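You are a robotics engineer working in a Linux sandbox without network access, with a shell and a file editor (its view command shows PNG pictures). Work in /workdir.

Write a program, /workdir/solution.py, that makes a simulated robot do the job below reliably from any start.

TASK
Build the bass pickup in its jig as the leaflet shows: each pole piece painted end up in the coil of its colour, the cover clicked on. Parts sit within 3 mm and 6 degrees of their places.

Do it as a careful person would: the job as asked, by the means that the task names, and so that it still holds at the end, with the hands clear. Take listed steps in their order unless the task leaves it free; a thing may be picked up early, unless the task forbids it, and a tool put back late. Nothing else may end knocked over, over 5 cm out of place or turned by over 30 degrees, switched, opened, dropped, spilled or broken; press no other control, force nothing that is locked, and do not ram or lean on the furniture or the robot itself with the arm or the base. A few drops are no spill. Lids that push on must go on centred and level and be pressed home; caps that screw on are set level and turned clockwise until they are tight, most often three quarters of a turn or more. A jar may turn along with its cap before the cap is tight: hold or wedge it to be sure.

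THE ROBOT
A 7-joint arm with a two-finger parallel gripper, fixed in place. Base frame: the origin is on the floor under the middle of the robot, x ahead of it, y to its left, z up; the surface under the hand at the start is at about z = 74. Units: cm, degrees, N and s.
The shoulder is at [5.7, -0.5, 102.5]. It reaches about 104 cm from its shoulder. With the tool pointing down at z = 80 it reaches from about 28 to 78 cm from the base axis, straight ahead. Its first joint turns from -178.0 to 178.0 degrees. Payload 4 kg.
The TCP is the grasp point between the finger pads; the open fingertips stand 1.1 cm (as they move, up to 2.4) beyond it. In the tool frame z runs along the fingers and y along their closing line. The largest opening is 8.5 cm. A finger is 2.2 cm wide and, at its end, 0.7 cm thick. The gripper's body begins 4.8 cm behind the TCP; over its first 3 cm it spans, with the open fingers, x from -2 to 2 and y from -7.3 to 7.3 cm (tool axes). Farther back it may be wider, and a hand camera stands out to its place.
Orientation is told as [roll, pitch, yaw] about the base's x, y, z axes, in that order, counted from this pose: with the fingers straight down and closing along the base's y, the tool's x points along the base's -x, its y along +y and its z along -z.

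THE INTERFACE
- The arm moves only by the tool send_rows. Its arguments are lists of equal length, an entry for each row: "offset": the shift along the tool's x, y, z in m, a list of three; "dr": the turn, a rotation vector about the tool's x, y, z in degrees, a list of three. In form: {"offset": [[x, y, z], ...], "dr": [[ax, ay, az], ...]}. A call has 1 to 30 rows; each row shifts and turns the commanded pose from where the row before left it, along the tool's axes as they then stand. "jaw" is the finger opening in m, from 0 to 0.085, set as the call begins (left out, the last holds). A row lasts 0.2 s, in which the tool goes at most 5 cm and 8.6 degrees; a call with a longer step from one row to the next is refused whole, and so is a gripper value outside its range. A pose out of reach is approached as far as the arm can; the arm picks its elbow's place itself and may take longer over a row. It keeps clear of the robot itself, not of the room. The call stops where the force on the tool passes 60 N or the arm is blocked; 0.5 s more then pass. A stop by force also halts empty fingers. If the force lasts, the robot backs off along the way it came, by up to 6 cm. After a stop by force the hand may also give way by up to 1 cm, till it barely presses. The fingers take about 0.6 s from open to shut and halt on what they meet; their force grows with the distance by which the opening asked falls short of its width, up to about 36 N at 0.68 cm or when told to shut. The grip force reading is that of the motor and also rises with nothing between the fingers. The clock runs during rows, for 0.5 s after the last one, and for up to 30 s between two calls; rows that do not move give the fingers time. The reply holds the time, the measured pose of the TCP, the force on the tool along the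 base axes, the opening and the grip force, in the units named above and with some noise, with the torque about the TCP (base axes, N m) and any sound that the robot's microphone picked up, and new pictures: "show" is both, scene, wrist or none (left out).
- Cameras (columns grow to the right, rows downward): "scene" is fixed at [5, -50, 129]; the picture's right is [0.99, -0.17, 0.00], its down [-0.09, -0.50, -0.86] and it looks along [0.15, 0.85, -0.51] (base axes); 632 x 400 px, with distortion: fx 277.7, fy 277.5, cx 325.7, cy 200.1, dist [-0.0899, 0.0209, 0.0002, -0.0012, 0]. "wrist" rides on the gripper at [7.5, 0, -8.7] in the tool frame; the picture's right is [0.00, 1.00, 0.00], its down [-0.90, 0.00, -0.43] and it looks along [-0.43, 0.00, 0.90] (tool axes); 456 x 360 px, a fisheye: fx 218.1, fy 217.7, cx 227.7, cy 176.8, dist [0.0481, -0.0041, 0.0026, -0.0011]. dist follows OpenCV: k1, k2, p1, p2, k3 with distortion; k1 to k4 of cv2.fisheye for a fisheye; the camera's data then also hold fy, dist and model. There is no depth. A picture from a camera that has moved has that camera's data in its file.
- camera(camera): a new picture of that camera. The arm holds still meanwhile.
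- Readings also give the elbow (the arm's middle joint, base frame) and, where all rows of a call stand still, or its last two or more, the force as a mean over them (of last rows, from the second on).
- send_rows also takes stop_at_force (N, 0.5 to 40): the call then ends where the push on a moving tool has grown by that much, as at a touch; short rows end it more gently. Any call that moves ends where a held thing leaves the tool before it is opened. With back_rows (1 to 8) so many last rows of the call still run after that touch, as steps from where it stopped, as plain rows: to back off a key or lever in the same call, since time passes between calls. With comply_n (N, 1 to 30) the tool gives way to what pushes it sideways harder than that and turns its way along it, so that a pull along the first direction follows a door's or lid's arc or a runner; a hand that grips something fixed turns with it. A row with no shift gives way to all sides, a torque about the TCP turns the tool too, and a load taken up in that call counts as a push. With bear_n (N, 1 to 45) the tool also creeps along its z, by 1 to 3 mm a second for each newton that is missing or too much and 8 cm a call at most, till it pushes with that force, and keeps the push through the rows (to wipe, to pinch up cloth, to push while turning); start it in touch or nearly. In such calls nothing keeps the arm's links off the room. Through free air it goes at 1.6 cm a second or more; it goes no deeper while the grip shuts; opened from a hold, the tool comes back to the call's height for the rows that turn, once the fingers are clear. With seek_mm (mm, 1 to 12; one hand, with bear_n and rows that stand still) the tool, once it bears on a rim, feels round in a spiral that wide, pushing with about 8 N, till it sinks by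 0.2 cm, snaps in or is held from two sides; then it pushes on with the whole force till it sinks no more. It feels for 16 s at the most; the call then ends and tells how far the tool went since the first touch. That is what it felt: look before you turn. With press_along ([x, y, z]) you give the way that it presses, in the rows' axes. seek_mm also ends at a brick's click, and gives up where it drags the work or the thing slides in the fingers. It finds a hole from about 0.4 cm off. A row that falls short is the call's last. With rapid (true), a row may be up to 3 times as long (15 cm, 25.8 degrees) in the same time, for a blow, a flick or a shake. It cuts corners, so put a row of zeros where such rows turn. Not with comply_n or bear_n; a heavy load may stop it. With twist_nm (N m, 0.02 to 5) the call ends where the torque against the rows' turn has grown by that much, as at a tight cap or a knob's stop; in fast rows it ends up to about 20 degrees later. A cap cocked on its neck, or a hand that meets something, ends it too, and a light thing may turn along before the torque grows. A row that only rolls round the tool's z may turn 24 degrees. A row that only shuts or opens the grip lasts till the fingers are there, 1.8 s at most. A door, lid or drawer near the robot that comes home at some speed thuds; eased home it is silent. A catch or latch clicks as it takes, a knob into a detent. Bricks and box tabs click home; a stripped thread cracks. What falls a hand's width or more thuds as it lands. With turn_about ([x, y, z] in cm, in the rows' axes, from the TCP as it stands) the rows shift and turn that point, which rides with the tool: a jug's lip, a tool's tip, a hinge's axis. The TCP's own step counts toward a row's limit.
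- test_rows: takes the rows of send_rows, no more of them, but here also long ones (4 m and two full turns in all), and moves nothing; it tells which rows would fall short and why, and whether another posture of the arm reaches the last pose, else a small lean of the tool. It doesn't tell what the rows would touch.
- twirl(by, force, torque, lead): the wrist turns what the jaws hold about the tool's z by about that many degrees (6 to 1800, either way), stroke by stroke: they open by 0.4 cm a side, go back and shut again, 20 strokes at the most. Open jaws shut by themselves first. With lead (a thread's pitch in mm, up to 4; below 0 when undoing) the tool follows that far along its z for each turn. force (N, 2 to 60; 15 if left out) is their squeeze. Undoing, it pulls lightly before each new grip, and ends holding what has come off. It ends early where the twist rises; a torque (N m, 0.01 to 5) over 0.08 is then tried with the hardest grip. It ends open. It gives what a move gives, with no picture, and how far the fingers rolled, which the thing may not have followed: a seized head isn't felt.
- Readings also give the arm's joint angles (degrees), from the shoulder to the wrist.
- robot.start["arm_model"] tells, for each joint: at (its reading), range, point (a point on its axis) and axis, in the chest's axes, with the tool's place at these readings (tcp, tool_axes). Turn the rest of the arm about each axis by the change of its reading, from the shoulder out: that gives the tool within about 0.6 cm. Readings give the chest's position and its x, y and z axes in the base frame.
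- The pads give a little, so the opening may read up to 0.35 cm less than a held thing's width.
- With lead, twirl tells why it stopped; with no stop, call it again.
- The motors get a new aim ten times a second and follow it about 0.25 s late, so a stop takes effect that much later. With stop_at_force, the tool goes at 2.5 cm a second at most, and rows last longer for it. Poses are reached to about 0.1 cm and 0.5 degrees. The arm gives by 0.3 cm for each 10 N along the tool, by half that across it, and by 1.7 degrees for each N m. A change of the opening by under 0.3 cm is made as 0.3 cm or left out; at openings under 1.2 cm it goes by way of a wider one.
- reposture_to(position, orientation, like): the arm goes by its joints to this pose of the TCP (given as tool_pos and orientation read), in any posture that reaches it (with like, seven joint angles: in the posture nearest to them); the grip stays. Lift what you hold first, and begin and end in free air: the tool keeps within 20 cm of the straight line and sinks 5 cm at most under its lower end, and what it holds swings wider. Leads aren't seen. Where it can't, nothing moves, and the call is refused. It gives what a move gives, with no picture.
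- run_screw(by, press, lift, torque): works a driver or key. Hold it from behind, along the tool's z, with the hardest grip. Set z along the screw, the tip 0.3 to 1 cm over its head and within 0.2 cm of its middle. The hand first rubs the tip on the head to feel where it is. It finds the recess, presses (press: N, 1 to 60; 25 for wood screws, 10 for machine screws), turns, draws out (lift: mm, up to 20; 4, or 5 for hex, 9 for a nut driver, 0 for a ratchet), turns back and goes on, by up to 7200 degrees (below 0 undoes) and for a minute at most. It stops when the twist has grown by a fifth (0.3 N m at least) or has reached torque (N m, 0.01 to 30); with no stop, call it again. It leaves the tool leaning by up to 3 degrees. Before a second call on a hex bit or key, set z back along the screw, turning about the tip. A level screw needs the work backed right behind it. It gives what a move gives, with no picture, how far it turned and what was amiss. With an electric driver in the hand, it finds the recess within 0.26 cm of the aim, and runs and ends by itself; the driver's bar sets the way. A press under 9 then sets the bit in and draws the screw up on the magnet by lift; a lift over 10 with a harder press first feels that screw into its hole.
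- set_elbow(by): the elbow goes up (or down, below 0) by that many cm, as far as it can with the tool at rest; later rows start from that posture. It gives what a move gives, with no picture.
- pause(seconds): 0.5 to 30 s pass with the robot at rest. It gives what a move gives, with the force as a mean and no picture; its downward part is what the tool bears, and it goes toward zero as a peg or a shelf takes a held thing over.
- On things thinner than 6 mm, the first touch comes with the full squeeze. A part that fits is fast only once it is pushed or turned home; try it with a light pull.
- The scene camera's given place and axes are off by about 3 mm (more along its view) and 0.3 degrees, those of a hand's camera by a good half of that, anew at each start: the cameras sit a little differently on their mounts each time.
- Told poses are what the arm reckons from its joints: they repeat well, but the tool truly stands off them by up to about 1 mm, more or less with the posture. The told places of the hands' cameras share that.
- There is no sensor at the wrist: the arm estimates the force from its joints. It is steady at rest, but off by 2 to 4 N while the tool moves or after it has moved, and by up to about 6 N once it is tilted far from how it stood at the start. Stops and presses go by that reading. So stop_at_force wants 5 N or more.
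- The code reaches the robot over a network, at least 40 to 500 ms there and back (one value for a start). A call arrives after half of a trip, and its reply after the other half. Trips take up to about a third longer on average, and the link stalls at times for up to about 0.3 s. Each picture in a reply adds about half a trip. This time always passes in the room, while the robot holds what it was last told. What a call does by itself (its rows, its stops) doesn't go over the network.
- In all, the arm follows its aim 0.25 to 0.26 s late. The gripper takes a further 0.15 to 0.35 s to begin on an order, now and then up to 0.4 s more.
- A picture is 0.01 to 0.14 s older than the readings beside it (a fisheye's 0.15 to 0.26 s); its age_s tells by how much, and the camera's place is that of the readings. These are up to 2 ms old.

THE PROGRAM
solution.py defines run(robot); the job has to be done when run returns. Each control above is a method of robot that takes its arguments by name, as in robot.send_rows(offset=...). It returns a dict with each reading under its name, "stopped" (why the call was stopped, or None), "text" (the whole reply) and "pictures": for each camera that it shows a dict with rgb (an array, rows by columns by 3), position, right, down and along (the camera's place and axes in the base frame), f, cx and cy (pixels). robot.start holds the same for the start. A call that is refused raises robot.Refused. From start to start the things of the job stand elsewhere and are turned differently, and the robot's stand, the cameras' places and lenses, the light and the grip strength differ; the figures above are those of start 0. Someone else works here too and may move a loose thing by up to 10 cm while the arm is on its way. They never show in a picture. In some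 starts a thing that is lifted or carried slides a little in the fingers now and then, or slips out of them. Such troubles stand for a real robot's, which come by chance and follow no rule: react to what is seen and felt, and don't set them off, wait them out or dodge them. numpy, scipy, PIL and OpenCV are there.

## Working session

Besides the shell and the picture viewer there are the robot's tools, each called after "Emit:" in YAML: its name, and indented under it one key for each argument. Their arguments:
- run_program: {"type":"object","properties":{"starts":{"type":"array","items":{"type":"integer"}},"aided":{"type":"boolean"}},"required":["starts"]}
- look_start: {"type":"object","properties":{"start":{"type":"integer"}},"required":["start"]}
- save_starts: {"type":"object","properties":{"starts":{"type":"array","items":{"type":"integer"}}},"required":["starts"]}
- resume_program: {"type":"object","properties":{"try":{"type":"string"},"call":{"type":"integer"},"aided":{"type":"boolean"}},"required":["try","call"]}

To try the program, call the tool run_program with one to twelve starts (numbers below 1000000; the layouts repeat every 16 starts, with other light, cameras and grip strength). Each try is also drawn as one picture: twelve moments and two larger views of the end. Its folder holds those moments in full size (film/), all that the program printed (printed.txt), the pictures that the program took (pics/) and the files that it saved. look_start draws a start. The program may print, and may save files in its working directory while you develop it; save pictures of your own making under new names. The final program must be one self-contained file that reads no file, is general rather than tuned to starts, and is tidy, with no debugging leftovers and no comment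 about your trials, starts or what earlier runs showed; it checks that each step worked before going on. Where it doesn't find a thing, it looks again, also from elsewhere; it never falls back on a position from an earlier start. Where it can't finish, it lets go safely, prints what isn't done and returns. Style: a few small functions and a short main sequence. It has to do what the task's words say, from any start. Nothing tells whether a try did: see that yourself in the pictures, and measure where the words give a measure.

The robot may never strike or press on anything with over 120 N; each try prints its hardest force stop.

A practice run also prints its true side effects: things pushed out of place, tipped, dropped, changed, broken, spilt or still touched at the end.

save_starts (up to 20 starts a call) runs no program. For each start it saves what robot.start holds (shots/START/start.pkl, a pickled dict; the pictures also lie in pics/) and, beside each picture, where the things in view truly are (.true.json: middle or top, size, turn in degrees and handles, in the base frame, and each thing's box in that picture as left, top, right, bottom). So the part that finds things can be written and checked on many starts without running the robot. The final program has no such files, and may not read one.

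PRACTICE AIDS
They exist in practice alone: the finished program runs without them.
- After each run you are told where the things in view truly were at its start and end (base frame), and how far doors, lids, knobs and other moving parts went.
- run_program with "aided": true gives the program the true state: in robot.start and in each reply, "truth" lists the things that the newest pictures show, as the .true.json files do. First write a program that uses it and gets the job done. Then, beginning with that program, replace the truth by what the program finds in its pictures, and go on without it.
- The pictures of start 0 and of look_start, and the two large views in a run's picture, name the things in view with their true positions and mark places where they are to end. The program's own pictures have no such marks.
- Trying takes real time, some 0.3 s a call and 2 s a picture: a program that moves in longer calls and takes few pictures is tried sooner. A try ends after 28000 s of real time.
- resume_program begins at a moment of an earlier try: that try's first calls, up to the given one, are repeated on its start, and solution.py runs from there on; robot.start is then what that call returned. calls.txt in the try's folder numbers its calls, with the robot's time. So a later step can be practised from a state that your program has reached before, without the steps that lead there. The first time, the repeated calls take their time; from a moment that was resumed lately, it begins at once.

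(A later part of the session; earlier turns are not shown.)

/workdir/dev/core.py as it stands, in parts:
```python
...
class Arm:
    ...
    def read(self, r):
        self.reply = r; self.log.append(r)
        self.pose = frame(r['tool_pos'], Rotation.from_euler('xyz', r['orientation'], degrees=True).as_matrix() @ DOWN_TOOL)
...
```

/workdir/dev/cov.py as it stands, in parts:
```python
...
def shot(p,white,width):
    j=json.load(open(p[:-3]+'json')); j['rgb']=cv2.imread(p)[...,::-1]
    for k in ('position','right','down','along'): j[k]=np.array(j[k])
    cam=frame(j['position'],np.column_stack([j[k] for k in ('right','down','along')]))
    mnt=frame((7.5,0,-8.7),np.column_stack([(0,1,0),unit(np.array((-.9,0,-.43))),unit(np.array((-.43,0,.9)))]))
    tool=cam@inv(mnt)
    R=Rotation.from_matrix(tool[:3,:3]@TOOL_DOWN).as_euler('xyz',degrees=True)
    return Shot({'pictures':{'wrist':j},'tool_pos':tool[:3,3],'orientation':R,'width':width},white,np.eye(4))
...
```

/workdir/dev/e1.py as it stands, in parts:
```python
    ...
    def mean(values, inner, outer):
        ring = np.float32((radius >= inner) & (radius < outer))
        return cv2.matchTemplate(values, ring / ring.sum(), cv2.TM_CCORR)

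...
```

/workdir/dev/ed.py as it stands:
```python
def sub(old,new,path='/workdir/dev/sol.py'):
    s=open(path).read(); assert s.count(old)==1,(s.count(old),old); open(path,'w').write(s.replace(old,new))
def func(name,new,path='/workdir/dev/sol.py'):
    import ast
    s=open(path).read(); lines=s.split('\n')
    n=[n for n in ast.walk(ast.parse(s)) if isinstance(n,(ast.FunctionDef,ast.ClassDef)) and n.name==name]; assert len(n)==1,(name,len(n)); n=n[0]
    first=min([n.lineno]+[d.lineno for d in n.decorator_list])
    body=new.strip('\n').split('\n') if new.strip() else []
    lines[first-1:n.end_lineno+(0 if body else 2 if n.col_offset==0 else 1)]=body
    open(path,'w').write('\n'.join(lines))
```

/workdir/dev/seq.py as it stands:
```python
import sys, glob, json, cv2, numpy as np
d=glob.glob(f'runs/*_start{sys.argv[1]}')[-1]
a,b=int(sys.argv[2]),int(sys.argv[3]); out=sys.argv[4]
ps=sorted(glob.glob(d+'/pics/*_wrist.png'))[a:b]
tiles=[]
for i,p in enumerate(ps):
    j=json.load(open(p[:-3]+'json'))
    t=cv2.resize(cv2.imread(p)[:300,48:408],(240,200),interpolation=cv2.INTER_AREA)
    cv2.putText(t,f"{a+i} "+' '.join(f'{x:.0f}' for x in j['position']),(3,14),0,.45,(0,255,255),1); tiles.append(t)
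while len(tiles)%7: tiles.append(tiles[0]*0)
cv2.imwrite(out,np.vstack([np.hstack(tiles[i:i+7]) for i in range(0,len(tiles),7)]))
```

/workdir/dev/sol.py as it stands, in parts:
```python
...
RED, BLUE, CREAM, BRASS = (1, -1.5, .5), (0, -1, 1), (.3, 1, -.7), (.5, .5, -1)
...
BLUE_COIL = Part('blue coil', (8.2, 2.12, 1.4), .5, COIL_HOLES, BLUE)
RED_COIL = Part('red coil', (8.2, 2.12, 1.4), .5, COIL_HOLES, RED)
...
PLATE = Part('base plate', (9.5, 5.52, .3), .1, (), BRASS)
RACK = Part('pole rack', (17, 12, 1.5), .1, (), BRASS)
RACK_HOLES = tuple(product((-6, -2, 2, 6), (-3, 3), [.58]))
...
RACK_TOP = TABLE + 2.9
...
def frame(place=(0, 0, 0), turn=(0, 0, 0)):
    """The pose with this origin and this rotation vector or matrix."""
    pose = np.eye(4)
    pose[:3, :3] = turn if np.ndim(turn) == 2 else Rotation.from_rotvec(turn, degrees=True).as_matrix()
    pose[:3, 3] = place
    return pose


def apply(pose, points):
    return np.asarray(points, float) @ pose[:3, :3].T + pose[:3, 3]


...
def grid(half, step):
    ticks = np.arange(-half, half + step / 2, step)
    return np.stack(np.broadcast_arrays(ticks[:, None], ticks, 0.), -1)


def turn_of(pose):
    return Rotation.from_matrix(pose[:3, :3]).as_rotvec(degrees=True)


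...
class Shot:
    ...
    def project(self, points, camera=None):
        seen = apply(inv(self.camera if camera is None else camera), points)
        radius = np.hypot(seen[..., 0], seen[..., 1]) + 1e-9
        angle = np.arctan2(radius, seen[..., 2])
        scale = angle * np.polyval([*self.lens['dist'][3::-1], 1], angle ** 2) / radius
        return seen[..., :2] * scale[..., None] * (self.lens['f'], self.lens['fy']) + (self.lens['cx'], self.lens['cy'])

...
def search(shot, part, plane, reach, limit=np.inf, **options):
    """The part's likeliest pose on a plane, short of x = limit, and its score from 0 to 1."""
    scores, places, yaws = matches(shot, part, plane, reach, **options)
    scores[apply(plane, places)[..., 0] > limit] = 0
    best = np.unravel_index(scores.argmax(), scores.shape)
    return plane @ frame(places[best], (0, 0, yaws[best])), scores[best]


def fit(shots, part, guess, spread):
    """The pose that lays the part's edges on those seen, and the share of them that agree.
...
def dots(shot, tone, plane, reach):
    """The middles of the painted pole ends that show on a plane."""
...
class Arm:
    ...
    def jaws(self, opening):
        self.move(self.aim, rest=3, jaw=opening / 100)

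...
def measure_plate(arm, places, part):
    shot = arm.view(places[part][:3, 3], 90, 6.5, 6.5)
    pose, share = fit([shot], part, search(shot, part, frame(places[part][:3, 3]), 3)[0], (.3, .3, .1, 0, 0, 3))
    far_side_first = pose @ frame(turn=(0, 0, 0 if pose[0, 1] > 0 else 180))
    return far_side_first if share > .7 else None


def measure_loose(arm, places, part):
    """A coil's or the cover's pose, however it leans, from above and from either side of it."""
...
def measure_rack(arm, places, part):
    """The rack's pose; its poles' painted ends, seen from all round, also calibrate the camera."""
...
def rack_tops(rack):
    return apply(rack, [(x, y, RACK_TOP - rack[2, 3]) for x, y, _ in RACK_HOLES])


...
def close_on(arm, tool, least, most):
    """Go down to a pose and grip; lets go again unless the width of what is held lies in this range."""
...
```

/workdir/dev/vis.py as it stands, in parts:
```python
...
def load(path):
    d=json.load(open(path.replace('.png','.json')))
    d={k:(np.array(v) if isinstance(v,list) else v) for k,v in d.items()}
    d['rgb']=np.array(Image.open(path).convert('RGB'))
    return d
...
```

Emit:
run_program:
  starts: [1012,1013,1014,1015,1016,1017,1018,1019]
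  aided: false

```text
start 1012: the program ran to its end; ended at 417 s after 216 calls; force stops 0; side effects: none; picture: runs/048_start1012/film.png
truly, at the start (base frame, cm): red pickup coil middle [58.7, -30.0, 75.5], turned 125.0 degrees; blue pickup coil middle [54.4, -19.8, 75.3], turned -175.0 degrees; pickup cover middle [71.3, -24.2, 75.6], turned 88.0 degrees; pole rack middle [66.0, 14.0, 74.7], turned -90.0 degrees; pickup base plate middle [66.0, -7.0, 77.2], turned -90.0 degrees; pickup jig middle [66.0, -7.0, 75.6], turned -90.0 degrees
truly, at the end (base frame, cm): red pickup coil middle [64.9, -7.0, 77.6], turned 90.0 degrees; red tipped pole piece middle [64.9, -4.1, 77.9], turned -90.0 degrees; red tipped pole piece middle [64.9, -6.0, 77.9], turned -90.0 degrees; red tipped pole piece middle [64.9, -9.9, 77.9], turned -90.0 degrees; red tipped pole piece middle [64.9, -7.9, 77.9], turned -90.0 degrees; blue pickup coil middle [67.1, -7.0, 77.6], turned 90.0 degrees; blue tipped pole piece middle [67.2, -4.0, 77.9], turned -90.0 degrees; blue tipped pole piece middle [67.1, -6.0, 77.9], turned -90.0 degrees; blue tipped pole piece middle [67.1, -7.9, 77.9], turned -90.0 degrees; blue tipped pole piece middle [67.1, -9.9, 77.9], turned -90.0 degrees; pickup cover middle [66.0, -7.0, 77.8], turned 90.0 degrees; pickup base plate middle [66.0, -7.0, 77.2], turned -90.0 degrees; pickup jig middle [66.0, -7.0, 75.6], turned -90.0 degrees; pole rack middle [66.0, 14.0, 74.7], turned -90.0 degrees; pickup leaflet middle [89.6, -15.2, 87.3], turned -92.0 degrees; coil board middle [66.0, -27.0, 74.4], turned -90.0 degrees

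start 1013: the program ran to its end; ended at 402 s after 208 calls; force stops 0; side effects: none; picture: runs/048_start1013/film.png
truly, at the start (base frame, cm): red pickup coil middle [63.5, -16.5, 75.5], turned -94.0 degrees; blue pickup coil middle [69.5, -17.5, 75.5], turned -86.0 degrees; pickup cover middle [77.0, -17.0, 75.6], turned -95.0 degrees; pole rack middle [71.5, 24.8, 74.7], turned -96.0 degrees; t-shirt middle [69.8, 50.5, 75.1], its own corners (two of the hem, then the upper outer ends) [[85.5, 55.0, 74.9], [85.5, 45.8, 75.0], [75.3, 40.5, 75.0], [75.3, 60.6, 75.0]], the middle of its top edge [88.1, 50.5, 74.2], 29% lying open; pickup base plate middle [71.0, 3.0, 77.2], turned -90.0 degrees; pickup jig middle [71.0, 3.0, 75.6], turned -90.0 degrees
truly, at the end (base frame, cm): red pickup coil middle [69.9, 3.0, 77.6], turned -90.0 degrees; red tipped pole piece middle [69.9, 4.0, 77.9], turned -104.0 degrees; red tipped pole piece middle [69.9, 5.9, 77.9], turned -105.0 degrees; red tipped pole piece middle [70.0, 0.1, 77.9], turned -108.0 degrees; red tipped pole piece middle [70.0, 2.1, 77.9], turned -106.0 degrees; blue pickup coil middle [72.2, 3.0, 77.6], turned -91.0 degrees; blue tipped pole piece middle [72.2, 3.9, 77.9], turned -105.0 degrees; blue tipped pole piece middle [72.3, 5.8, 77.9], turned -104.0 degrees; blue tipped pole piece middle [72.1, 0.1, 77.9], turned -104.0 degrees; blue tipped pole piece middle [72.2, 2.0, 77.9], turned -104.0 degrees; pickup cover middle [71.0, 3.0, 77.8], turned -90.0 degrees; pickup base plate middle [71.0, 3.0, 77.2], turned -90.0 degrees; pickup jig middle [71.0, 3.0, 75.6], turned -90.0 degrees; pole rack middle [71.5, 24.8, 74.7], turned -96.0 degrees; pickup leaflet middle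 [94.7, 0.3, 87.3], turned -87.0 degrees; coil board middle [71.0, -17.0, 74.4], turned -90.0 degrees

start 1014: the program ran to its end; ended at 446 s after 221 calls; force stops 0; side effects: none; picture: runs/048_start1014/film.png
truly, at the start (base frame, cm): red pickup coil middle [63.5, -31.5, 75.5], turned -94.0 degrees; blue pickup coil middle [69.5, -32.5, 75.5], turned -86.0 degrees; pickup cover middle [77.4, -35.1, 75.6], turned 60.0 degrees
truly, at the end (base frame, cm): red pickup coil middle [69.9, -12.0, 77.6], turned -89.0 degrees; red tipped pole piece middle [69.9, -11.1, 77.9], turned -90.0 degrees; red tipped pole piece middle [69.9, -9.1, 77.9], turned -90.0 degrees; red tipped pole piece middle [69.9, -14.9, 77.9], turned -90.0 degrees; red tipped pole piece middle [69.9, -13.0, 77.9], turned -90.0 degrees; blue pickup coil middle [72.2, -12.1, 77.6], turned -90.0 degrees; blue tipped pole piece middle [72.2, -11.1, 77.9], turned -90.0 degrees; blue tipped pole piece middle [72.2, -9.1, 77.9], turned -90.0 degrees; blue tipped pole piece middle [72.2, -14.9, 77.9], turned -90.0 degrees; blue tipped pole piece middle [72.2, -13.0, 77.9], turned -90.0 degrees; pickup cover middle [71.0, -12.0, 77.8], turned 90.0 degrees; pickup base plate middle [71.0, -12.0, 77.2], turned -90.0 degrees; pickup jig middle [71.0, -12.0, 75.6], turned -90.0 degrees; pole rack middle [70.9, 9.0, 74.7], turned -90.0 degrees; pickup leaflet middle [93.5, -10.2, 87.3], turned -90.0 degrees; coil board middle [71.0, -32.0, 74.4], turned -90.0 degrees

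start 1015: the program ran to its end; ended at 481 s after 211 calls; force stops 0; side effects: none; picture: runs/048_start1015/film.png
truly, at the start (base frame, cm): red pickup coil middle [53.5, -31.5, 75.5], turned -94.0 degrees; red tipped pole piece middle [58.0, 15.0, 75.8], turned -90.0 degrees; blue pickup coil middle [59.5, -32.5, 75.5], turned -86.0 degrees; pickup cover middle [67.0, -32.0, 75.6], turned -95.0 degrees; pickup base plate middle [61.0, -12.0, 77.2], turned -90.0 degrees; coil board middle [61.0, -32.0, 74.4], turned -90.0 degrees; pickup jig middle [61.0, -12.0, 75.6], turned -90.0 degrees
truly, at the end (base frame, cm): red pickup coil middle [59.9, -12.0, 77.6], turned -90.0 degrees; red tipped pole piece middle [59.9, -9.1, 77.9], turned -90.0 degrees; red tipped pole piece middle [59.9, -11.0, 77.9], turned -90.0 degrees; red tipped pole piece middle [59.9, -13.0, 77.9], turned -90.0 degrees; red tipped pole piece middle [59.9, -14.9, 77.9], turned -90.0 degrees; blue pickup coil middle [62.2, -12.0, 77.6], turned -89.0 degrees; blue tipped pole piece middle [62.2, -9.1, 77.9], turned -90.0 degrees; blue tipped pole piece middle [62.2, -11.0, 77.9], turned -90.0 degrees; blue tipped pole piece middle [62.2, -13.0, 77.9], turned -90.0 degrees; blue tipped pole piece middle [62.2, -14.9, 77.9], turned -90.0 degrees; pickup cover middle [61.1, -12.0, 77.8], turned -90.0 degrees; pickup base plate middle [61.1, -12.0, 77.2], turned -90.0 degrees; pickup jig middle [61.0, -12.0, 75.6], turned -90.0 degrees; pole rack middle [61.0, 9.0, 74.7], turned -90.0 degrees; pickup leaflet middle [84.8, -19.6, 87.3], turned -87.0 degrees; coil board middle [61.0, -32.0, 74.4], turned -90.0 degrees

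start 1016: the program ran to its end; ended at 418 s after 209 calls; force stops 0; side effects: none; picture: runs/048_start1016/film.png
truly, at the start (base frame, cm): red pickup coil middle [58.5, -16.5, 75.5], turned -94.0 degrees; blue pickup coil middle [64.5, -17.5, 75.5], turned -86.0 degrees; pickup cover middle [73.8, -15.3, 75.6], turned -83.0 degrees; pole rack middle [66.0, 24.0, 74.7], turned -90.0 degrees; t-shirt middle [64.8, 50.5, 75.1], its own corners (two of the hem, then the upper outer ends) [[80.5, 55.0, 74.9], [80.5, 45.8, 75.0], [70.3, 40.5, 75.0], [70.3, 60.6, 75.0]], the middle of its top edge [83.1, 50.5, 74.2], 29% lying open; pickup base plate middle [66.0, 3.0, 77.2], turned -90.0 degrees; pickup jig middle [66.0, 3.0, 75.6], turned -90.0 degrees
truly, at the end (base frame, cm): red pickup coil middle [64.9, 3.1, 77.6], turned -91.0 degrees; red tipped pole piece middle [64.9, 6.0, 77.9], turned -90.0 degrees; red tipped pole piece middle [64.9, 4.0, 77.9], turned -90.0 degrees; red tipped pole piece middle [64.9, 2.1, 77.9], turned -90.0 degrees; red tipped pole piece middle [64.9, 0.1, 77.9], turned -90.0 degrees; blue tipped pole piece middle [67.2, 5.9, 77.9], turned -105.0 degrees; blue tipped pole piece middle [67.2, 4.0, 77.9], turned -91.0 degrees; blue tipped pole piece middle [67.2, 2.0, 77.9], turned -90.0 degrees; blue tipped pole piece middle [67.2, 0.1, 77.9], turned -91.0 degrees; pickup cover middle [66.1, 3.0, 77.8], turned -90.0 degrees; pickup base plate middle [66.1, 3.0, 77.2], turned -90.0 degrees; pickup jig middle [66.0, 3.0, 75.6], turned -90.0 degrees; pole rack middle [66.0, 24.0, 74.7], turned -90.0 degrees; pickup leaflet middle [91.2, 1.1, 87.3], turned -89.0 degrees; coil board middle [66.0, -17.0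, 74.4], turned -90.0 degrees

start 1017: the program ran to its end; ended at 414 s after 211 calls; force stops 0; side effects: none; picture: runs/048_start1017/film.png
truly, at the start (base frame, cm): red pickup coil middle [54.2, -22.8, 75.5], turned 26.0 degrees; red tipped pole piece middle [58.0, 25.0, 75.8], turned -90.0 degrees; blue pickup coil middle [60.9, -13.7, 75.2], turned -10.0 degrees; pickup cover middle [67.1, -24.9, 75.6], turned -49.0 degrees; coil board middle [61.0, -22.0, 74.4], turned -90.0 degrees
truly, at the end (base frame, cm): red pickup coil middle [59.8, -2.1, 77.6], turned -90.0 degrees; red tipped pole piece middle [59.8, 0.8, 77.9], turned -82.0 degrees; red tipped pole piece middle [59.8, -1.1, 77.9], turned -84.0 degrees; red tipped pole piece middle [59.8, -3.0, 77.9], turned -87.0 degrees; red tipped pole piece middle [59.8, -4.9, 77.9], turned -89.0 degrees; blue pickup coil middle [62.1, -2.1, 77.6], turned -90.0 degrees; blue tipped pole piece middle [62.1, 0.9, 77.9], turned -78.0 degrees; blue tipped pole piece middle [62.1, -1.1, 77.9], turned -77.0 degrees; blue tipped pole piece middle [62.1, -3.0, 77.9], turned -86.0 degrees; blue tipped pole piece middle [62.1, -4.9, 77.9], turned -89.0 degrees; pickup cover middle [61.0, -2.0, 77.8], turned -90.0 degrees; pickup base plate middle [61.0, -2.0, 77.2], turned -90.0 degrees; pickup jig middle [61.0, -2.0, 75.6], turned -90.0 degrees; pole rack middle [61.0, 19.0, 74.7], turned -90.0 degrees; pickup leaflet middle [85.3, -7.9, 87.3], turned -84.0 degrees; coil board middle [61.0, -22.0, 74.4], turned -90.0 degrees

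start 1018: the program ran to its end; ended at 479 s after 217 calls; force stops 0; side effects: none; picture: runs/048_start1018/film.png
truly, at the start (base frame, cm): red pickup coil middle [54.7, -15.0, 75.4], turned -161.0 degrees; red tipped pole piece middle [63.0, 25.0, 75.8], turned -90.0 degrees; red tipped pole piece middle [63.0, 13.0, 75.8], turned -90.0 degrees; red tipped pole piece middle [69.0, 21.0, 75.8], turned -90.0 degrees; red tipped pole piece middle [69.0, 17.0, 75.8], turned -90.0 degrees; blue pickup coil middle [66.4, -13.6, 75.2], turned 160.0 degrees; blue tipped pole piece middle [63.0, 21.0, 75.8], turned -90.0 degrees; blue tipped pole piece middle [63.0, 17.0, 75.8], turned -90.0 degrees; blue tipped pole piece middle [69.0, 25.0, 75.8], turned -90.0 degrees; pickup cover middle [73.7, -25.1, 75.6], turned -87.0 degrees; coil board middle [66.0, -22.0, 74.4], turned -90.0 degrees; pickup base plate middle [66.0, -2.0, 77.2], turned -90.0 degrees; pickup jig middle [66.0, -2.0, 75.6], turned -90.0 degrees
truly, at the end (base frame, cm): red pickup coil middle [64.9, -2.0, 77.6], turned 90.0 degrees; red tipped pole piece middle [64.9, 0.9, 77.9], turned -90.0 degrees; red tipped pole piece middle [64.9, -1.0, 77.9], turned -90.0 degrees; red tipped pole piece middle [64.9, -3.0, 77.9], turned -91.0 degrees; red tipped pole piece middle [64.9, -4.9, 77.9], turned -90.0 degrees; blue pickup coil middle [67.2, -2.0, 77.6], turned 90.0 degrees; blue tipped pole piece middle [67.2, 0.9, 77.9], turned -89.0 degrees; blue tipped pole piece middle [67.1, -1.0, 77.9], turned -90.0 degrees; blue tipped pole piece middle [67.1, -3.0, 77.9], turned -89.0 degrees; blue tipped pole piece middle [67.1, -4.9, 77.9], turned -90.0 degrees;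 pickup cover middle [66.0, -2.0, 77.8], turned -90.0 degrees; pickup base plate middle [66.0, -2.0, 77.2], turned -90.0 degrees; pickup jig middle [66.0, -2.0, 75.6], turned -90.0 degrees; pole rack middle [66.0, 19.0, 74.7], turned -90.0 degrees; pickup leaflet middle [90.7, -4.0, 87.3], turned -85.0 degrees; coil board middle [66.0, -22.0, 74.4], turned -90.0 degrees

start 1019: the program ran to its end; ended at 459 s after 206 calls; force stops 0; side effects: none; picture: runs/048_start1019/film.png
truly, at the start (base frame, cm): red pickup coil middle [53.5, -26.5, 75.5], turned -94.0 degrees; blue pickup coil middle [58.3, -20.5, 75.5], turned -101.0 degrees; pickup cover middle [66.6, -22.4, 75.6], turned -123.0 degrees; coil board middle [61.0, -27.0, 74.4], turned -90.0 degrees
truly, at the end (base frame, cm): red pickup coil middle [59.9, -7.1, 77.6], turned -89.0 degrees; red tipped pole piece middle [59.8, -6.1, 77.9], turned -101.0 degrees; red tipped pole piece middle [59.8, -4.2, 77.9], turned -96.0 degrees; red tipped pole piece middle [59.9, -10.0, 77.9], turned -99.0 degrees; red tipped pole piece middle [59.9, -8.1, 77.9], turned -98.0 degrees; blue pickup coil middle [62.1, -7.1, 77.6], turned -90.0 degrees; blue tipped pole piece middle [62.2, -6.1, 77.9], turned -97.0 degrees; blue tipped pole piece middle [62.1, -4.1, 77.9], turned -98.0 degrees; blue tipped pole piece middle [62.2, -9.9, 77.9], turned -96.0 degrees; blue tipped pole piece middle [62.2, -8.0, 77.9], turned -98.0 degrees; pickup cover middle [61.0, -7.0, 77.8], turned 90.0 degrees; pickup base plate middle [61.0, -7.0, 77.2], turned -90.0 degrees; pickup jig middle [61.0, -7.0, 75.6], turned -90.0 degrees; pole rack middle [60.8, 14.5, 74.7], turned -93.0 degrees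; pickup leaflet middle [84.4, -15.0, 87.3], turned -89.0 degrees; coil board middle [61.0, -27.0, 74.4], turned -90.0 degrees
```

```bash
cd /workdir && ls runs/047_start1008/pics | grep -c wrist.png; python dev/seq.py 1008 15 57 /tmp/a.png;  awk 'NR>28{printf "%s:%.1f ", $1,$2-p} {p=$2}' runs/047_start1008/calls.txt
```

```text
68
29:1.2 30:1.0 31:1.1 32:1.2 33:1.9 34:1.2 35:3.7 36:2.5 37:1.7 38:6.3 39:1.2 40:2.9 41:2.1 42:1.8 43:0.8 44:1.0 45:3.6 46:3.6 47:1.6 48:5.6 49:1.7 50:2.9 51:2.0 52:2.0 53:1.0 54:1.0 55:3.6 56:3.7 57:1.6 58:19.5 59:2.0 60:4.8 61:2.5 62:1.2 63:0.9 64:1.4 65:2.4 66:1.5 67:4.5 68:1.7 69:2.6 70:2.1 71:1.2 72:1.1 73:1.6 74:1.3 75:1.4 76:4.1 77:0.8 78:1.6 79:1.4 80:0.8 81:1.4 82:3.9 83:2.3 84:1.7 85:5.0 86:1.7 87:2.7 88:2.2 89:2.0 90:0.9 91:0.8 92:3.4 93:2.5 94:1.5 95:4.6 96:1.7 97:2.9 98:2.0 99:1.8 100:0.9 101:0.8 102:3.4 103:2.5 104:1.7 105:4.6 106:1.7 107:2.8 108:1.8 109:1.8 110:1.0 111:0.8 112:3.5 113:2.7 114:1.7 115:5.4 116:2.4 117:2.7 118:2.2 119:2.0 120:0.9 121:0.8 122:3.4 123:2.4 124:1.7 125:5.0 126:1.7 127:2.6 128:1.9 129:2.0 130:0.8 131:0.9 132:3.4 133:2.4 134:1.5 135:4.5 136:1.8 137:2.6 138:2.0 139:2.0 140:0.9 141:0.8 142:3.4 143:2.0 144:1.3 145:0.9 146:1.1 147:1.3 148:2.3 149:3.2 150:1.7 151:2.8 152:1.5 153:2.1 154:0.8 155:0.8 156:3.7 157:2.0 158:1.2 159:0.9 160:1.0 161:1.3 162:2.2 163:3.4 164:1.8 165:2.4 166:1.9 167:1.8 168:0.8 169:1.3 
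```

View /tmp/a.png

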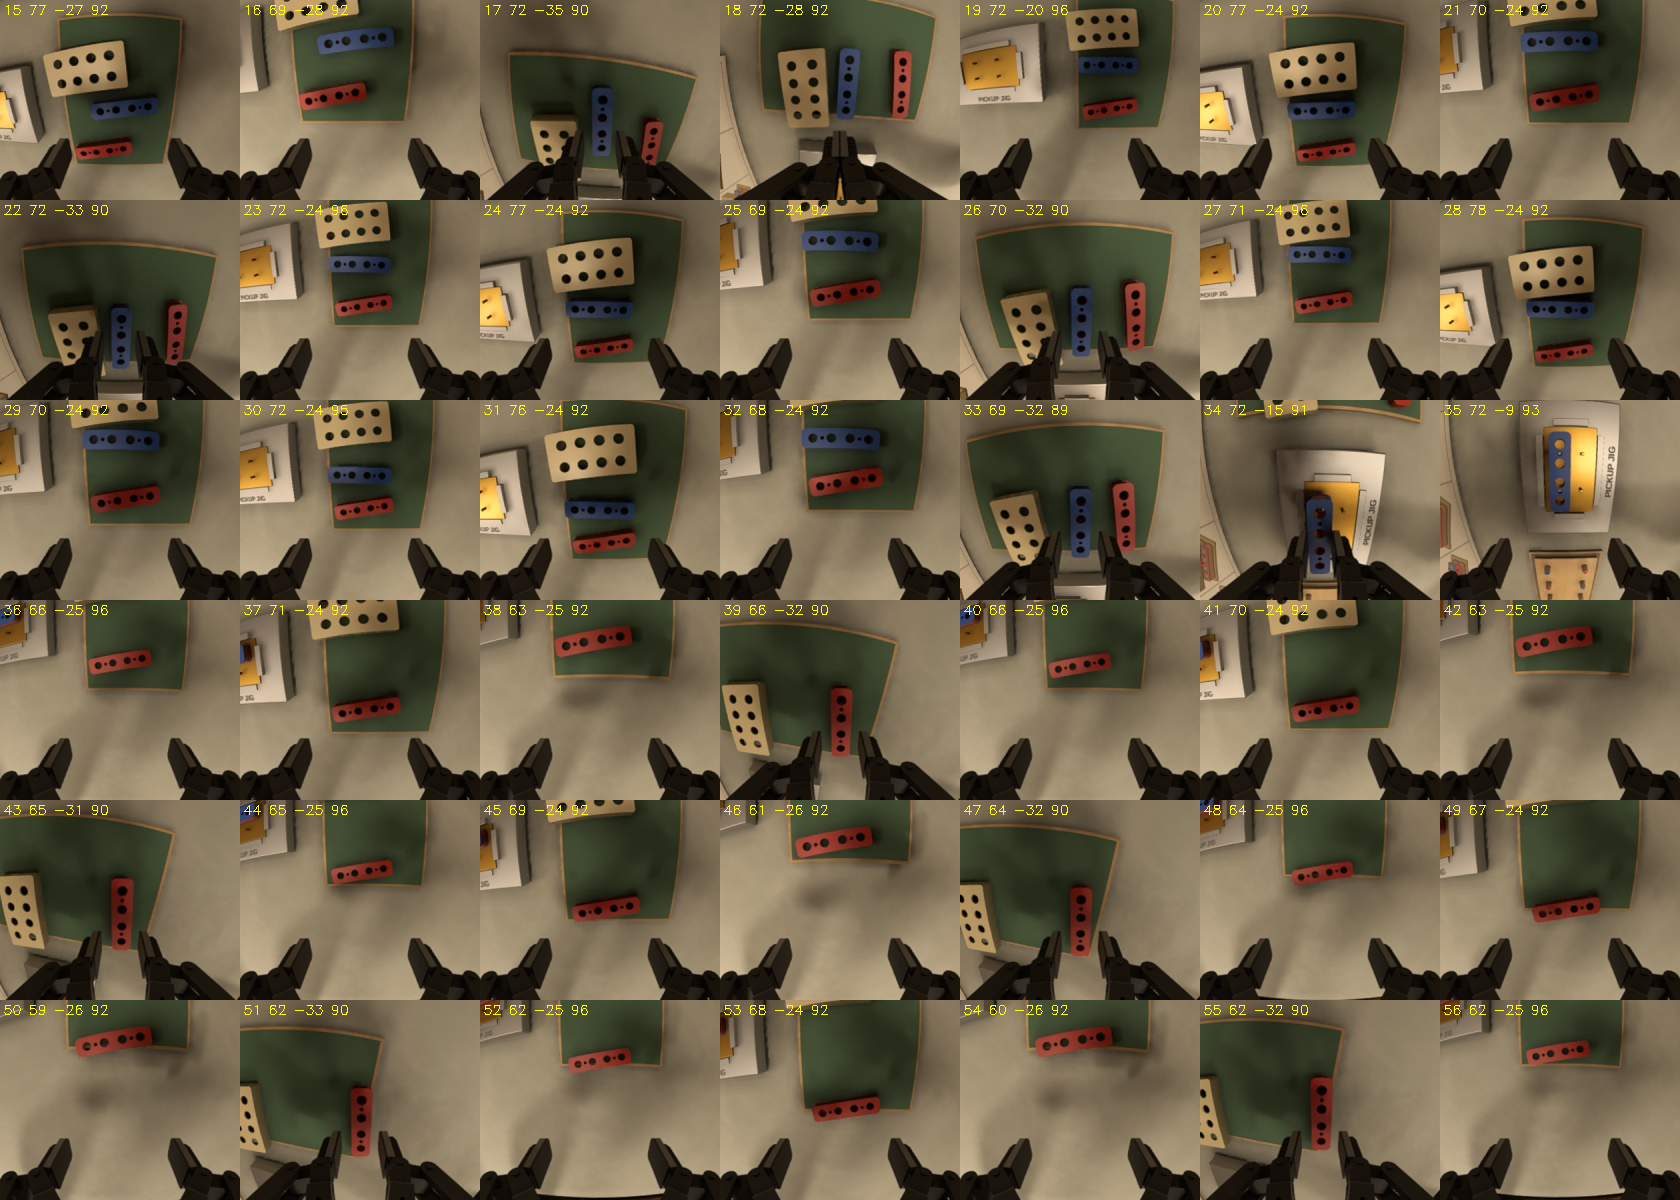

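```bash
cd /workdir && cat > solution.py <<'E'
def run(robot):
    r = robot.start
    print(r['tool_pos'], r['orientation'], r['ft_force'], 'w', r['width'], r['finger_force'], r['stopped'])
    print([t for t in r.get('truth', []) if 'red pickup coil' in t['name']])
    for k in range(3):
        r = robot.send_rows(offset=[[0, 0, 0]] * 4, dr=[[0, 0, 0]] * 4)
        print(r['time'], r['ft_force'], 'w', r['width'], r['finger_force'])
E
```

```text
(no output)
```

Emit:
resume_program:
  try: "047_start1008"
  call: 88
  aided: true

```text
start 1008: the program ran to its end; ended at 241 s after 3 calls; force stops 0; side effects: wj coil red is still touched; picture: runs/049_start1008/film.png
truly, at the start (base frame, cm): red pickup coil middle [64.3, -24.6, 75.5], turned -80.0 degrees; blue pickup coil middle [69.5, -27.5, 75.5], turned -86.0 degrees; pickup cover middle [75.5, -23.1, 75.6], turned -84.0 degrees; pole rack middle [71.1, 14.1, 74.7], turned -90.0 degrees
truly, at the end (base frame, cm): red pickup coil middle [64.4, -24.6, 75.5], turned -80.0 degrees; blue pickup coil middle [72.1, -7.0, 77.6], turned -90.0 degrees; pickup cover middle [75.5, -23.1, 75.6], turned -84.0 degrees; coil board middle [71.0, -27.0, 74.4], turned -90.0 degrees; pickup base plate middle [71.0, -7.0, 77.2], turned -90.0 degrees; pickup jig middle [71.0, -7.0, 75.6], turned -90.0 degrees; pickup leaflet middle [96.7, -6.2, 87.3], turned -89.0 degrees; pole rack middle [71.1, 14.1, 74.7], turned -90.0 degrees
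[64.39, -24.77, 78.6] [-0.2, 0.7, 100.2] [-3.5, -0.2, 2.0] w 0.0 32.1 None
[{'name': 'red pickup coil', 'centre': [64.4, -24.6, 75.5], 'size': [8.2, 2.1, 1.4], 'yaw': -80.0, 'tilt': 0, 'foot_top_z': [74.8, 76.2]}]
237.6 [-3.5, -0.3, 1.8] w 0.0 32.6
239.0 [-3.6, -0.3, 1.9] w 0.0 32.4
240.4 [-3.5, -0.2, 2.0] w 0.0 32.1
```

```bash
cd /workdir && cp dev/sol.py solution.py && cd dev && cat > off.py <<'E'
"""Offline arm that hands out the pictures of an unaided try."""
import glob,json,cv2,numpy as np
import sol
from sol import *
import cov
class Fake:
    def __init__(s,d,i=0):
        s.ps=sorted(glob.glob(f'/workdir/runs/{d}/pics/*_wrist.png')); s.i=i; s.mount=np.eye(4)
        k=0 if not s.ps[0].endswith('000_wrist.png') else 1
        s.white=np.median(cv2.imread(s.ps[k])[40:300,60:400,::-1],axis=(0,1))
    def get(s,i,w=8.5):
        sh=cov.shot(s.ps[i],s.white,w); sh.camera=sh.told@s.mount; return sh
    def view(s,*a,**k):
        s.i+=1; return s.get(s.i-1)
    look=view
E
cat > t1.py <<'E'
from off import *
import sys
ls=sol.least_squares
def spy(f,x,**k):
    r=ls(f,x,**k)
    if len(x)>20: print('   n',(len(r.fun)-len(x))//2,'std %.2f'%r.fun.std(),'x',r.x[:9].round(1),'tops',np.abs(r.x[9:]).max().round(1))
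    return r
sol.least_squares=spy
for d in ('047_start1008','040_start208','047_start1004'):
    a=Fake(d); print(d,a.ps[0][-14:],[a.get(i).told[:3,3].round(0).tolist() for i in range(3,11)])
    a.i=4; places={RACK:frame((71,14,75.5)),PLATE:frame((71,-7,76.9),(0,0,90))}
    r=measure_rack(a,places,RACK); print('  rack',r[:3,3].round(2),'mount',a.mount[:3,3].round(2),turn_of(a.mount).round(2))
    p=measure_plate(a,places,PLATE); print('  plate',p[:3,3].round(2))
    places[BLUE_COIL]=frame((69.5,-27.5,76.2)); c=measure_loose(a,places,BLUE_COIL); print('  blue',c[:3,3].round(2),np.degrees(np.arcsin(c[2,:2])).round(1))
    if '1008' in d:
        for i in (36,40,44):
            a.i=i; places[RED_COIL]=frame((64,-24.6,76.2)); c=measure_loose(a,places,RED_COIL); print('  red',c[:3,3].round(2),np.degrees(np.arcsin(c[2,:2])).round(1))
E
python t1.py
```

```text
047_start1008 /000_wrist.png [[61.0, -25.0, 105.0], [73.0, 14.0, 92.0], [72.0, 8.0, 92.0], [78.0, 14.0, 92.0], [72.0, 14.0, 92.0], [72.0, 20.0, 92.0], [71.0, -8.0, 92.0], [71.0, -27.0, 96.0]]
   n 32 std 0.74 x [-0.3  0.7 -1.5  0.6  2.3 -2.5  0.1  0.3  0.3] tops 1.3
  rack [71.14 14.08 75.5 ] mount [-0.07  0.15 -0.31] [ 0.13  0.46 -0.49]
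  plate [71.06 -7.17 77.28]
  blue [ 69.66 -27.49  76.52] [-0.2  0.5]
  red [ 64.43 -24.59  76.6 ] [-0.3 -0.3]
  red [ 63.95 -24.68  76.64] [-0.1 -0.2]
  red [ 62.46 -24.95  76.61] [-0.4 -1. ]
040_start208 /000_wrist.png [[61.0, -25.0, 105.0], [73.0, 15.0, 92.0], [71.0, 8.0, 92.0], [77.0, 14.0, 92.0], [71.0, 14.0, 92.0], [71.0, 20.0, 92.0], [71.0, -8.0, 92.0], [70.0, -27.0, 96.0]]
   n 32 std 0.68 x [ 0.7  0.3 -0.7  1.2  0.5  0.1 -0.2  0.   0.1] tops 0.1
  rack [70.99 14.18 75.5 ] mount [ 0.14  0.06 -0.15] [0.23 0.1  0.01]
  plate [70.92 -7.02 76.99]
  blue [ 69.38 -27.45  76.26] [-0.   0.8]
047_start1004 /000_wrist.png [[61.0, -25.0, 105.0], [73.0, 15.0, 92.0], [71.0, 8.0, 92.0], [77.0, 14.0, 92.0], [71.0, 14.0, 92.0], [71.0, 20.0, 92.0], [71.0, -7.0, 92.0], [70.0, -27.0, 96.0]]
   n 32 std 0.53 x [ 1.1 -0.9 -3.4 -0.8  0.3  0.3  0.1  0.   0. ] tops 0.3
  rack [71.   14.09 75.5 ] mount [ 0.23 -0.18 -0.67] [-0.16  0.06  0.07]
  plate [71.03 -6.91 76.91]
  blue [ 69.5  -27.41  76.13] [0.  1.2]
```

```bash
cd /workdir/dev && cat > t2.py <<'E'
from off import *
a=Fake('047_start1008'); plane=frame((71.1,14.1,RACK_TOP)); tiles=[]
true=np.array([(x,y) for x in (68.1,74.1) for y in (8.1,12.1,16.1,20.1)])
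for i in (5,6,7,8):
    s=a.get(i); ds=[d for t in (RED,BLUE) for d in dots(s,t,plane,9)]
    e=[min((d[:2]-true[k] for d in ds),key=norm) for k in range(8)]
    print(i,s.told[:3,3].round(2),np.round(np.array(e)*100).astype(int).tolist())
    pl=grid(8,.036); im=cv2.remap(s.lens['rgb'].copy(),np.float32(s.project(apply(plane,pl))),None,cv2.INTER_CUBIC)
    for d in ds: cv2.circle(im,(int((d[1]-14.1+8)/.036),int((d[0]-71.1+8)/.036)),2,(0,255,0),-1)
    tiles.append(im[90:360])
cv2.imwrite('/tmp/a.png',np.vstack([np.hstack(tiles[:2]),np.hstack(tiles[2:])])[...,::-1])
print([json.load(open(a.ps[i][:-3]+'json'))['age_s'] for i in (5,6,7,8)], json.load(open(a.ps[5][:-3]+'json')))
E
python t2.py
```

```text
5 [71.63  8.1  92.  ] [[11, -11], [11, -13], [11, -14], [7, -13], [11, -9], [11, -9], [10, -9], [7, -11]]
6 [77.67 14.16 92.03] [[17, 5], [17, 6], [16, 4], [12, 5], [19, 9], [15, 6], [14, 6], [14, 5]]
7 [72.07 14.17 92.01] [[6, -2], [4, -2], [3, -4], [0, -4], [2, 2], [2, -2], [0, -3], [-2, -5]]
8 [71.69 20.1  92.07] [[0, 2], [-1, 5], [-1, 6], [-2, 4], [0, 9], [0, 7], [0, 6], [-2, 7]]
[0.167, 0.182, 0.18, 0.184] {'position': [71.63, 8.1, 92.0], 'right': [-1.0, 0.0026, 0.0002], 'down': [0.0024, 0.9023, 0.4311], 'along': [0.001, 0.4311, -0.9023], 'f': 218.1, 'cx': 227.7, 'cy': 176.8, 'fy': 217.7, 'dist': [0.0481, -0.0041, 0.0026, -0.0011], 'model': 'fisheye', 'age_s': 0.167}
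```

View /tmp/a.png

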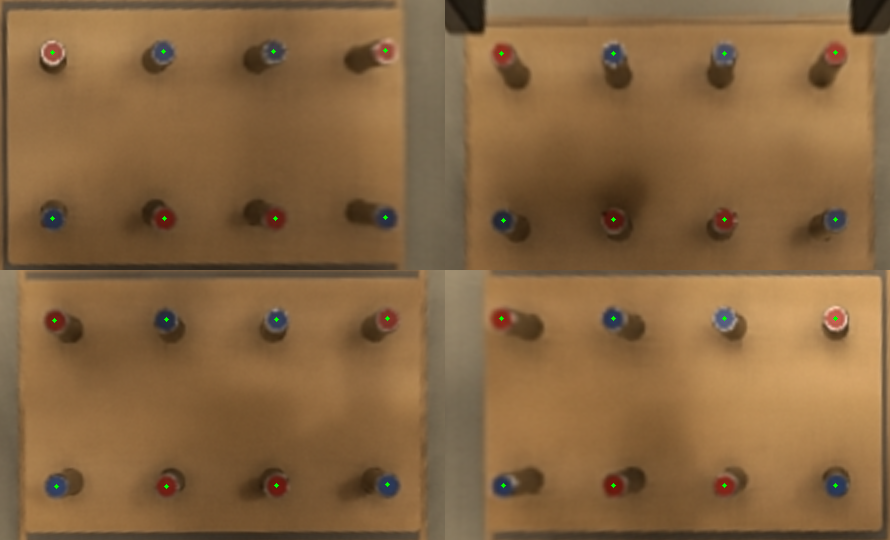

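```bash
cd /workdir/dev && cat > calset.py <<'E'
from off import *
import pickle,os
JIG={0:(71,-7),1:(66,-2),2:(66,3),3:(66,8),4:(66,-7),5:(71,3),6:(71,-12),7:(61,-12),8:(66,3),9:(61,-2),10:(66,-2),11:(61,-7),12:(71,-7),13:(66,3),14:(61,-7),15:(61,8)}
out=[]
for d in sorted(os.listdir('/workdir/runs')):
    if d[:3] not in '025 032 037 038 039 040 041 042 046 047 048'.split(): continue
    try:
        a=Fake(d); jig=JIG[int(d.split('start')[1])%16]
        o=0 if a.ps[0].endswith('000_wrist.png') else -1
        S=[a.get(i+o) for i in range(4,10)]
        guess=search(S[0],RACK,frame((jig[0],jig[1]+21,75.5)),6)[0]; plane=frame((*guess[:2,3],RACK_TOP))
        seen=[(n,dot,k) for n,shot in enumerate(S[1:5]) for tone in (RED,BLUE) for dot in dots(shot,tone,plane,9) for k,top in enumerate(rack_tops(guess)) if norm(dot-top)<1.2]
        if len(seen)>=16: out.append((d,o,jig,guess,seen))
        else: print(d,len(seen))
    except Exception as e: print(d,repr(e))
pickle.dump(out,open('cal.pkl','wb')); print(len(out))
E
python calset.py; cat > calev.py <<'E'
from off import *
import pickle,sys
D=pickle.load(open('cal.pkl','rb'))
def calib(S,guess,seen,top_sd,view_sd,zs=.2):
    def poses(c): return frame(c[:3]*(.2,.2,zs),c[3:6]*.2), guess@frame((*c[6:8],0),(0,0,3*c[8]))
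    def misses(c):
        mount,rack=poses(c); tops=rack_tops(rack)+np.pad(top_sd*c[9:25].reshape(-1,2),((0,0),(0,1)))
        off=np.pad(view_sd*c[25:].reshape(-1,2),((0,0),(0,1)))
        return np.r_[c,4*np.ravel([S[n].project(tops[k]+off[n],S[n].told@mount)-S[n].project(dot,S[n].told) for n,dot,k in seen])]
    b=least_squares(misses,np.zeros(33),loss='soft_l1'); return poses(b.x)[0],b
V=eval(sys.argv[1]); R={v:[] for v in V}; names=[]
for d,o,jig,guess,seen in D:
    a=Fake(d); S=[a.get(i+o) for i in range(5,9)]; P=a.get(9+o); names.append(d)
    g=search(P,PLATE,frame((*jig,76.9)),2)[0]
    for v in V:
        m,b=calib(S,guess,seen,*v); P.camera=P.told@m
        p,sh=fit([P],PLATE,g,(.3,.3,.1,0,0,3))
        R[v].append((*(p[:3,3]-(*jig,76.9)),m[2,3],np.abs(b.x[9:25]).max()*v[0],np.abs(b.x[25:]).max()*v[1]))
for v in V:
    E=np.array(R[v]); print(v,'mean',E.mean(0).round(3),'sd',E.std(0).round(3),'max',np.abs(E).max(0).round(2))
    w=np.argsort(-abs(E[:,2]-E[:,2].mean()))[:5]; print('    ',[(names[i],E[i,2].round(2)) for i in w])
E
time python calev.py "[(.1,0),(.02,0),(.1,.05),(.02,.05),(.01,.1,.3)]"
```

```text
95
(0.1, 0) mean [-0.001 -0.053  0.062 -0.025  0.026  0.   ] sd [0.082 0.135 0.079 0.236 0.017 0.   ] max [0.46 0.6  0.38 0.67 0.13 0.  ]
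     [('047_start1008', np.float64(0.38)), ('047_start1009', np.float64(-0.1)), ('039_start186', np.float64(-0.09)), ('046_start224', np.float64(0.2)), ('048_start1018', np.float64(-0.06))]
(0.02, 0) mean [-0.001 -0.055  0.06  -0.022  0.014  0.   ] sd [0.081 0.136 0.055 0.228 0.008 0.   ] max [0.45 0.6  0.22 0.7  0.06 0.  ]
     [('047_start1008', np.float64(0.22)), ('042_start212', np.float64(-0.07)), ('047_start1009', np.float64(-0.06)), ('046_start229', np.float64(0.18)), ('025_start114', np.float64(0.17))]
(0.1, 0.05) mean [-0.007 -0.045  0.054 -0.018  0.016  0.023] sd [0.076 0.128 0.049 0.204 0.006 0.011] max [0.46 0.61 0.19 0.67 0.04 0.07]
     [('025_start114', np.float64(0.19)), ('042_start212', np.float64(-0.08)), ('046_start229', np.float64(0.17)), ('025_start118', np.float64(-0.06)), ('039_start186', np.float64(-0.05))]
(0.02, 0.05) mean [-0.007 -0.05   0.058 -0.02   0.007  0.023] sd [0.075 0.131 0.043 0.224 0.002 0.012] max [0.45 0.61 0.17 0.72 0.01 0.09]
     [('042_start212', np.float64(-0.08)), ('046_start229', np.float64(0.17)), ('025_start114', np.float64(0.17)), ('040_start210', np.float64(-0.03)), ('047_start1009', np.float64(-0.02))]
(0.01, 0.1, 0.3) mean [-0.009 -0.043  0.057 -0.021  0.004  0.026] sd [0.083 0.116 0.044 0.224 0.001 0.011] max [0.45 0.6  0.18 0.72 0.01 0.08]
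     [('042_start212', np.float64(-0.08)), ('025_start114', np.float64(0.18)), ('046_start229', np.float64(0.17)), ('040_start210', np.float64(-0.03)), ('047_start1009', np.float64(-0.02))]
real	5m49.317s
user	5m49.109s
sys	0m0.268s
```

```bash
cd /workdir/dev && cat > calev2.py <<'E'
from off import *
import pickle,sys
src=open('calev.py').read().split('V=eval')[0]; exec(src)
out=[]
for d,o,jig,guess,seen in D:
    a=Fake(d); S=[a.get(i+o) for i in range(5,9)]; P=a.get(9+o)
    m,b=calib(S,guess,seen,.02,.05); P.camera=P.told@m
    g,sc=search(P,PLATE,frame((*jig,76.9)),3)
    p,sh=fit([P],PLATE,g,(.3,.3,.1,0,0,3)); e=p[:3,3]-(*jig,76.9)
    out.append((d,o,jig,m,e,sh))
    if norm(e[:2])>.22 or sh<.8: print(d,e.round(2),'share %.2f'%sh,'search',(g[:2,3]-jig).round(2),'%.2f'%sc)
pickle.dump(out,open('cal2.pkl','wb'))
print(np.percentile([abs(o[4]) for o in out],(50,90,97),axis=0).round(2))
E
time python calev2.py
```

```text
[[0.04 0.04 0.06]
 [0.1  0.1  0.11]
 [0.12 0.15 0.12]]
real	1m10.572s
user	1m10.418s
sys	0m0.236s
```

```bash
cd /workdir/dev && cat > calev3.py <<'E'
from off import *
import pickle,sys
D=pickle.load(open('cal2.pkl','rb')); rng=np.random.default_rng(0); n=0; E=[]
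def old(P,c): return fit([P],PLATE,search(P,PLATE,frame(c),3)[0],(.3,.3,.1,0,0,3))
def new(P,c):
    g=search(P,PLATE,frame(c),3)[0]
    return max((fit([P],PLATE,g@frame((x,y,0)),(.3,.3,.1,0,0,3)) for x,y in product((-.4,0,.4),repeat=2)),key=itemgetter(1))
f=globals()[sys.argv[1]]
for d,o,jig,m,_,_ in D:
    a=Fake(d); P=a.get(9+o); P.camera=P.told@m
    for k in range(3):
        c=np.r_[jig+rng.uniform(-.6,.6,2),76.9]; p,sh=f(P,c); e=p[:3,3]-(*jig,76.9); E.append((*abs(e),sh))
        if norm(e[:2])>.23 or sh<.8: print(d,e.round(2),'share %.2f'%sh)
print(np.percentile(E,(3,50,90,97),axis=0).round(2))
E
(time python calev3.py old) 2>&1 | tail -30 & python calev3.py new > /tmp/new.txt; wait; echo; tail -20 /tmp/new.txt
```

```text
[[0.01 0.   0.   0.98]
 [0.04 0.04 0.06 1.  ]
 [0.1  0.1  0.11 1.  ]
 [0.12 0.15 0.13 1.  ]]

real	0m18.877s
user	0m18.709s
sys	0m0.112s

[[0.01 0.   0.   0.98]
 [0.04 0.04 0.06 1.  ]
 [0.1  0.1  0.11 1.  ]
 [0.12 0.15 0.13 1.  ]]
```

```bash
cd /workdir/dev && cp sol.py sol_v7.py && python - <<'E'
from ed import sub
sub("""    seen = [(shot, dot, k) for shot in shots for tone in (RED, BLUE) for dot in dots(shot, tone, plane, 9)
            for k, top in enumerate(rack_tops(guess)) if norm(dot - top) < 1.2]
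""","""    seen = [(n, dot, k) for n, shot in enumerate(shots) for tone in (RED, BLUE) for dot in dots(shot, tone, plane, 9)
            for k, top in enumerate(rack_tops(guess)) if norm(dot - top) < 1.2]
""")
sub("""        tops = rack_tops(rack) + np.pad(.1 * change[9:].reshape(-1, 2), ((0, 0), (0, 1)))
        pixels = [shot.project(tops[k], shot.told @ mount) - shot.project(dot) for shot, dot, k in seen]
        return np.r_[change, 4 * np.ravel(pixels)]

    best = least_squares(misses, np.zeros(9 + 2 * len(RACK_HOLES)), loss='soft_l1')
""","""        tops, arm_errors = rack_tops(rack), .06 * change[9:].reshape(-1, 2)
        cameras = [frame((*error, 0)) @ shot.told @ mount for shot, error in zip(shots, arm_errors)]
        pixels = [shots[n].project(tops[k], cameras[n]) - shots[n].project(dot) for n, dot, k in seen]
        return np.r_[change, 4 * np.ravel(pixels)]

    best = least_squares(misses, np.zeros(9 + 2 * len(shots)), loss='soft_l1')
""")
sub("""        self.heard, self.emptied, self.tried = '', [], {'grip': [], 'pick': [], 'drag': []}
""","""        self.heard, self.emptied, self.empty_grips = '', [], 0
        self.tried = {'grip': [], 'pick': [], 'drag': []}
""")
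sub("""        arm.jaws(0)
        if least < arm.opening < most:
""","""        arm.jaws(0)
        arm.empty_grips = arm.empty_grips + 1 if arm.opening <= least else 0
        if least < arm.opening < most:
""")
sub('''    """Take up a coil or the cover. Gives its pose in the tool frame, or None if it is not held."""
''','''    """Take up a coil or the cover, the deeper the more grips have shut on nothing.

    Gives its pose in the tool frame, or None if it is not held.
    """
''')
sub("""    if unmoved and close_on(arm, now @ inv(pose) @ tool, part.size[1] - .4, part.size[1] + .22):
""","""    tool = now @ inv(pose) @ tool @ frame((0, 0, .2 * min(arm.empty_grips, 2)))
    if unmoved and close_on(arm, tool, part.size[1] - .4, part.size[1] + .22):
""")
E
cat > calev4.py <<'E'
from off import *
import pickle
D=pickle.load(open('cal.pkl','rb')); E=[]
for d,o,jig,_,_ in D:
    a=Fake(d,4+o); places={RACK:frame((jig[0],jig[1]+21,75.5)),PLATE:frame((*jig,76.9))}
    r=measure_rack(a,places,RACK); p=measure_plate(a,places,PLATE)
    if r is None or p is None: print(d,'none'); continue
    e=p[:3,3]-(*jig,76.9); E.append(e)
    if abs(e[2]-.05)>.1 or norm(e[:2])>.2: print(d,e.round(2))
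E=np.array(E); print(len(E),E.mean(0).round(3),E.std(0).round(3),abs(E).max(0).round(2))
E
time python calev4.py; awk 'length>120' sol.py
```

```text
040_start212 [-0.06 -0.19  0.01]
042_start212 [-0.03 -0.15 -0.07]
046_start229 [ 0.04 -0.04  0.17]
95 [-0.001 -0.016  0.057] [0.061 0.062 0.042] [0.18 0.19 0.17]
real	1m0.058s
user	0m57.257s
sys	0m3.407s
```

```bash
cd /workdir && cat >> dev/trace.py <<'E'
_rack = measure_rack
def measure_rack(arm, places, part):
    r = _rack(arm, places, part)
    arm.mount = arm.mount @ frame((0, -_INJECT.get('height', 0) * .43, -_INJECT.get('height', 0) * .9))
    return r
E
./mk "height=.45,skip=1"
```

```text
(no output)
```

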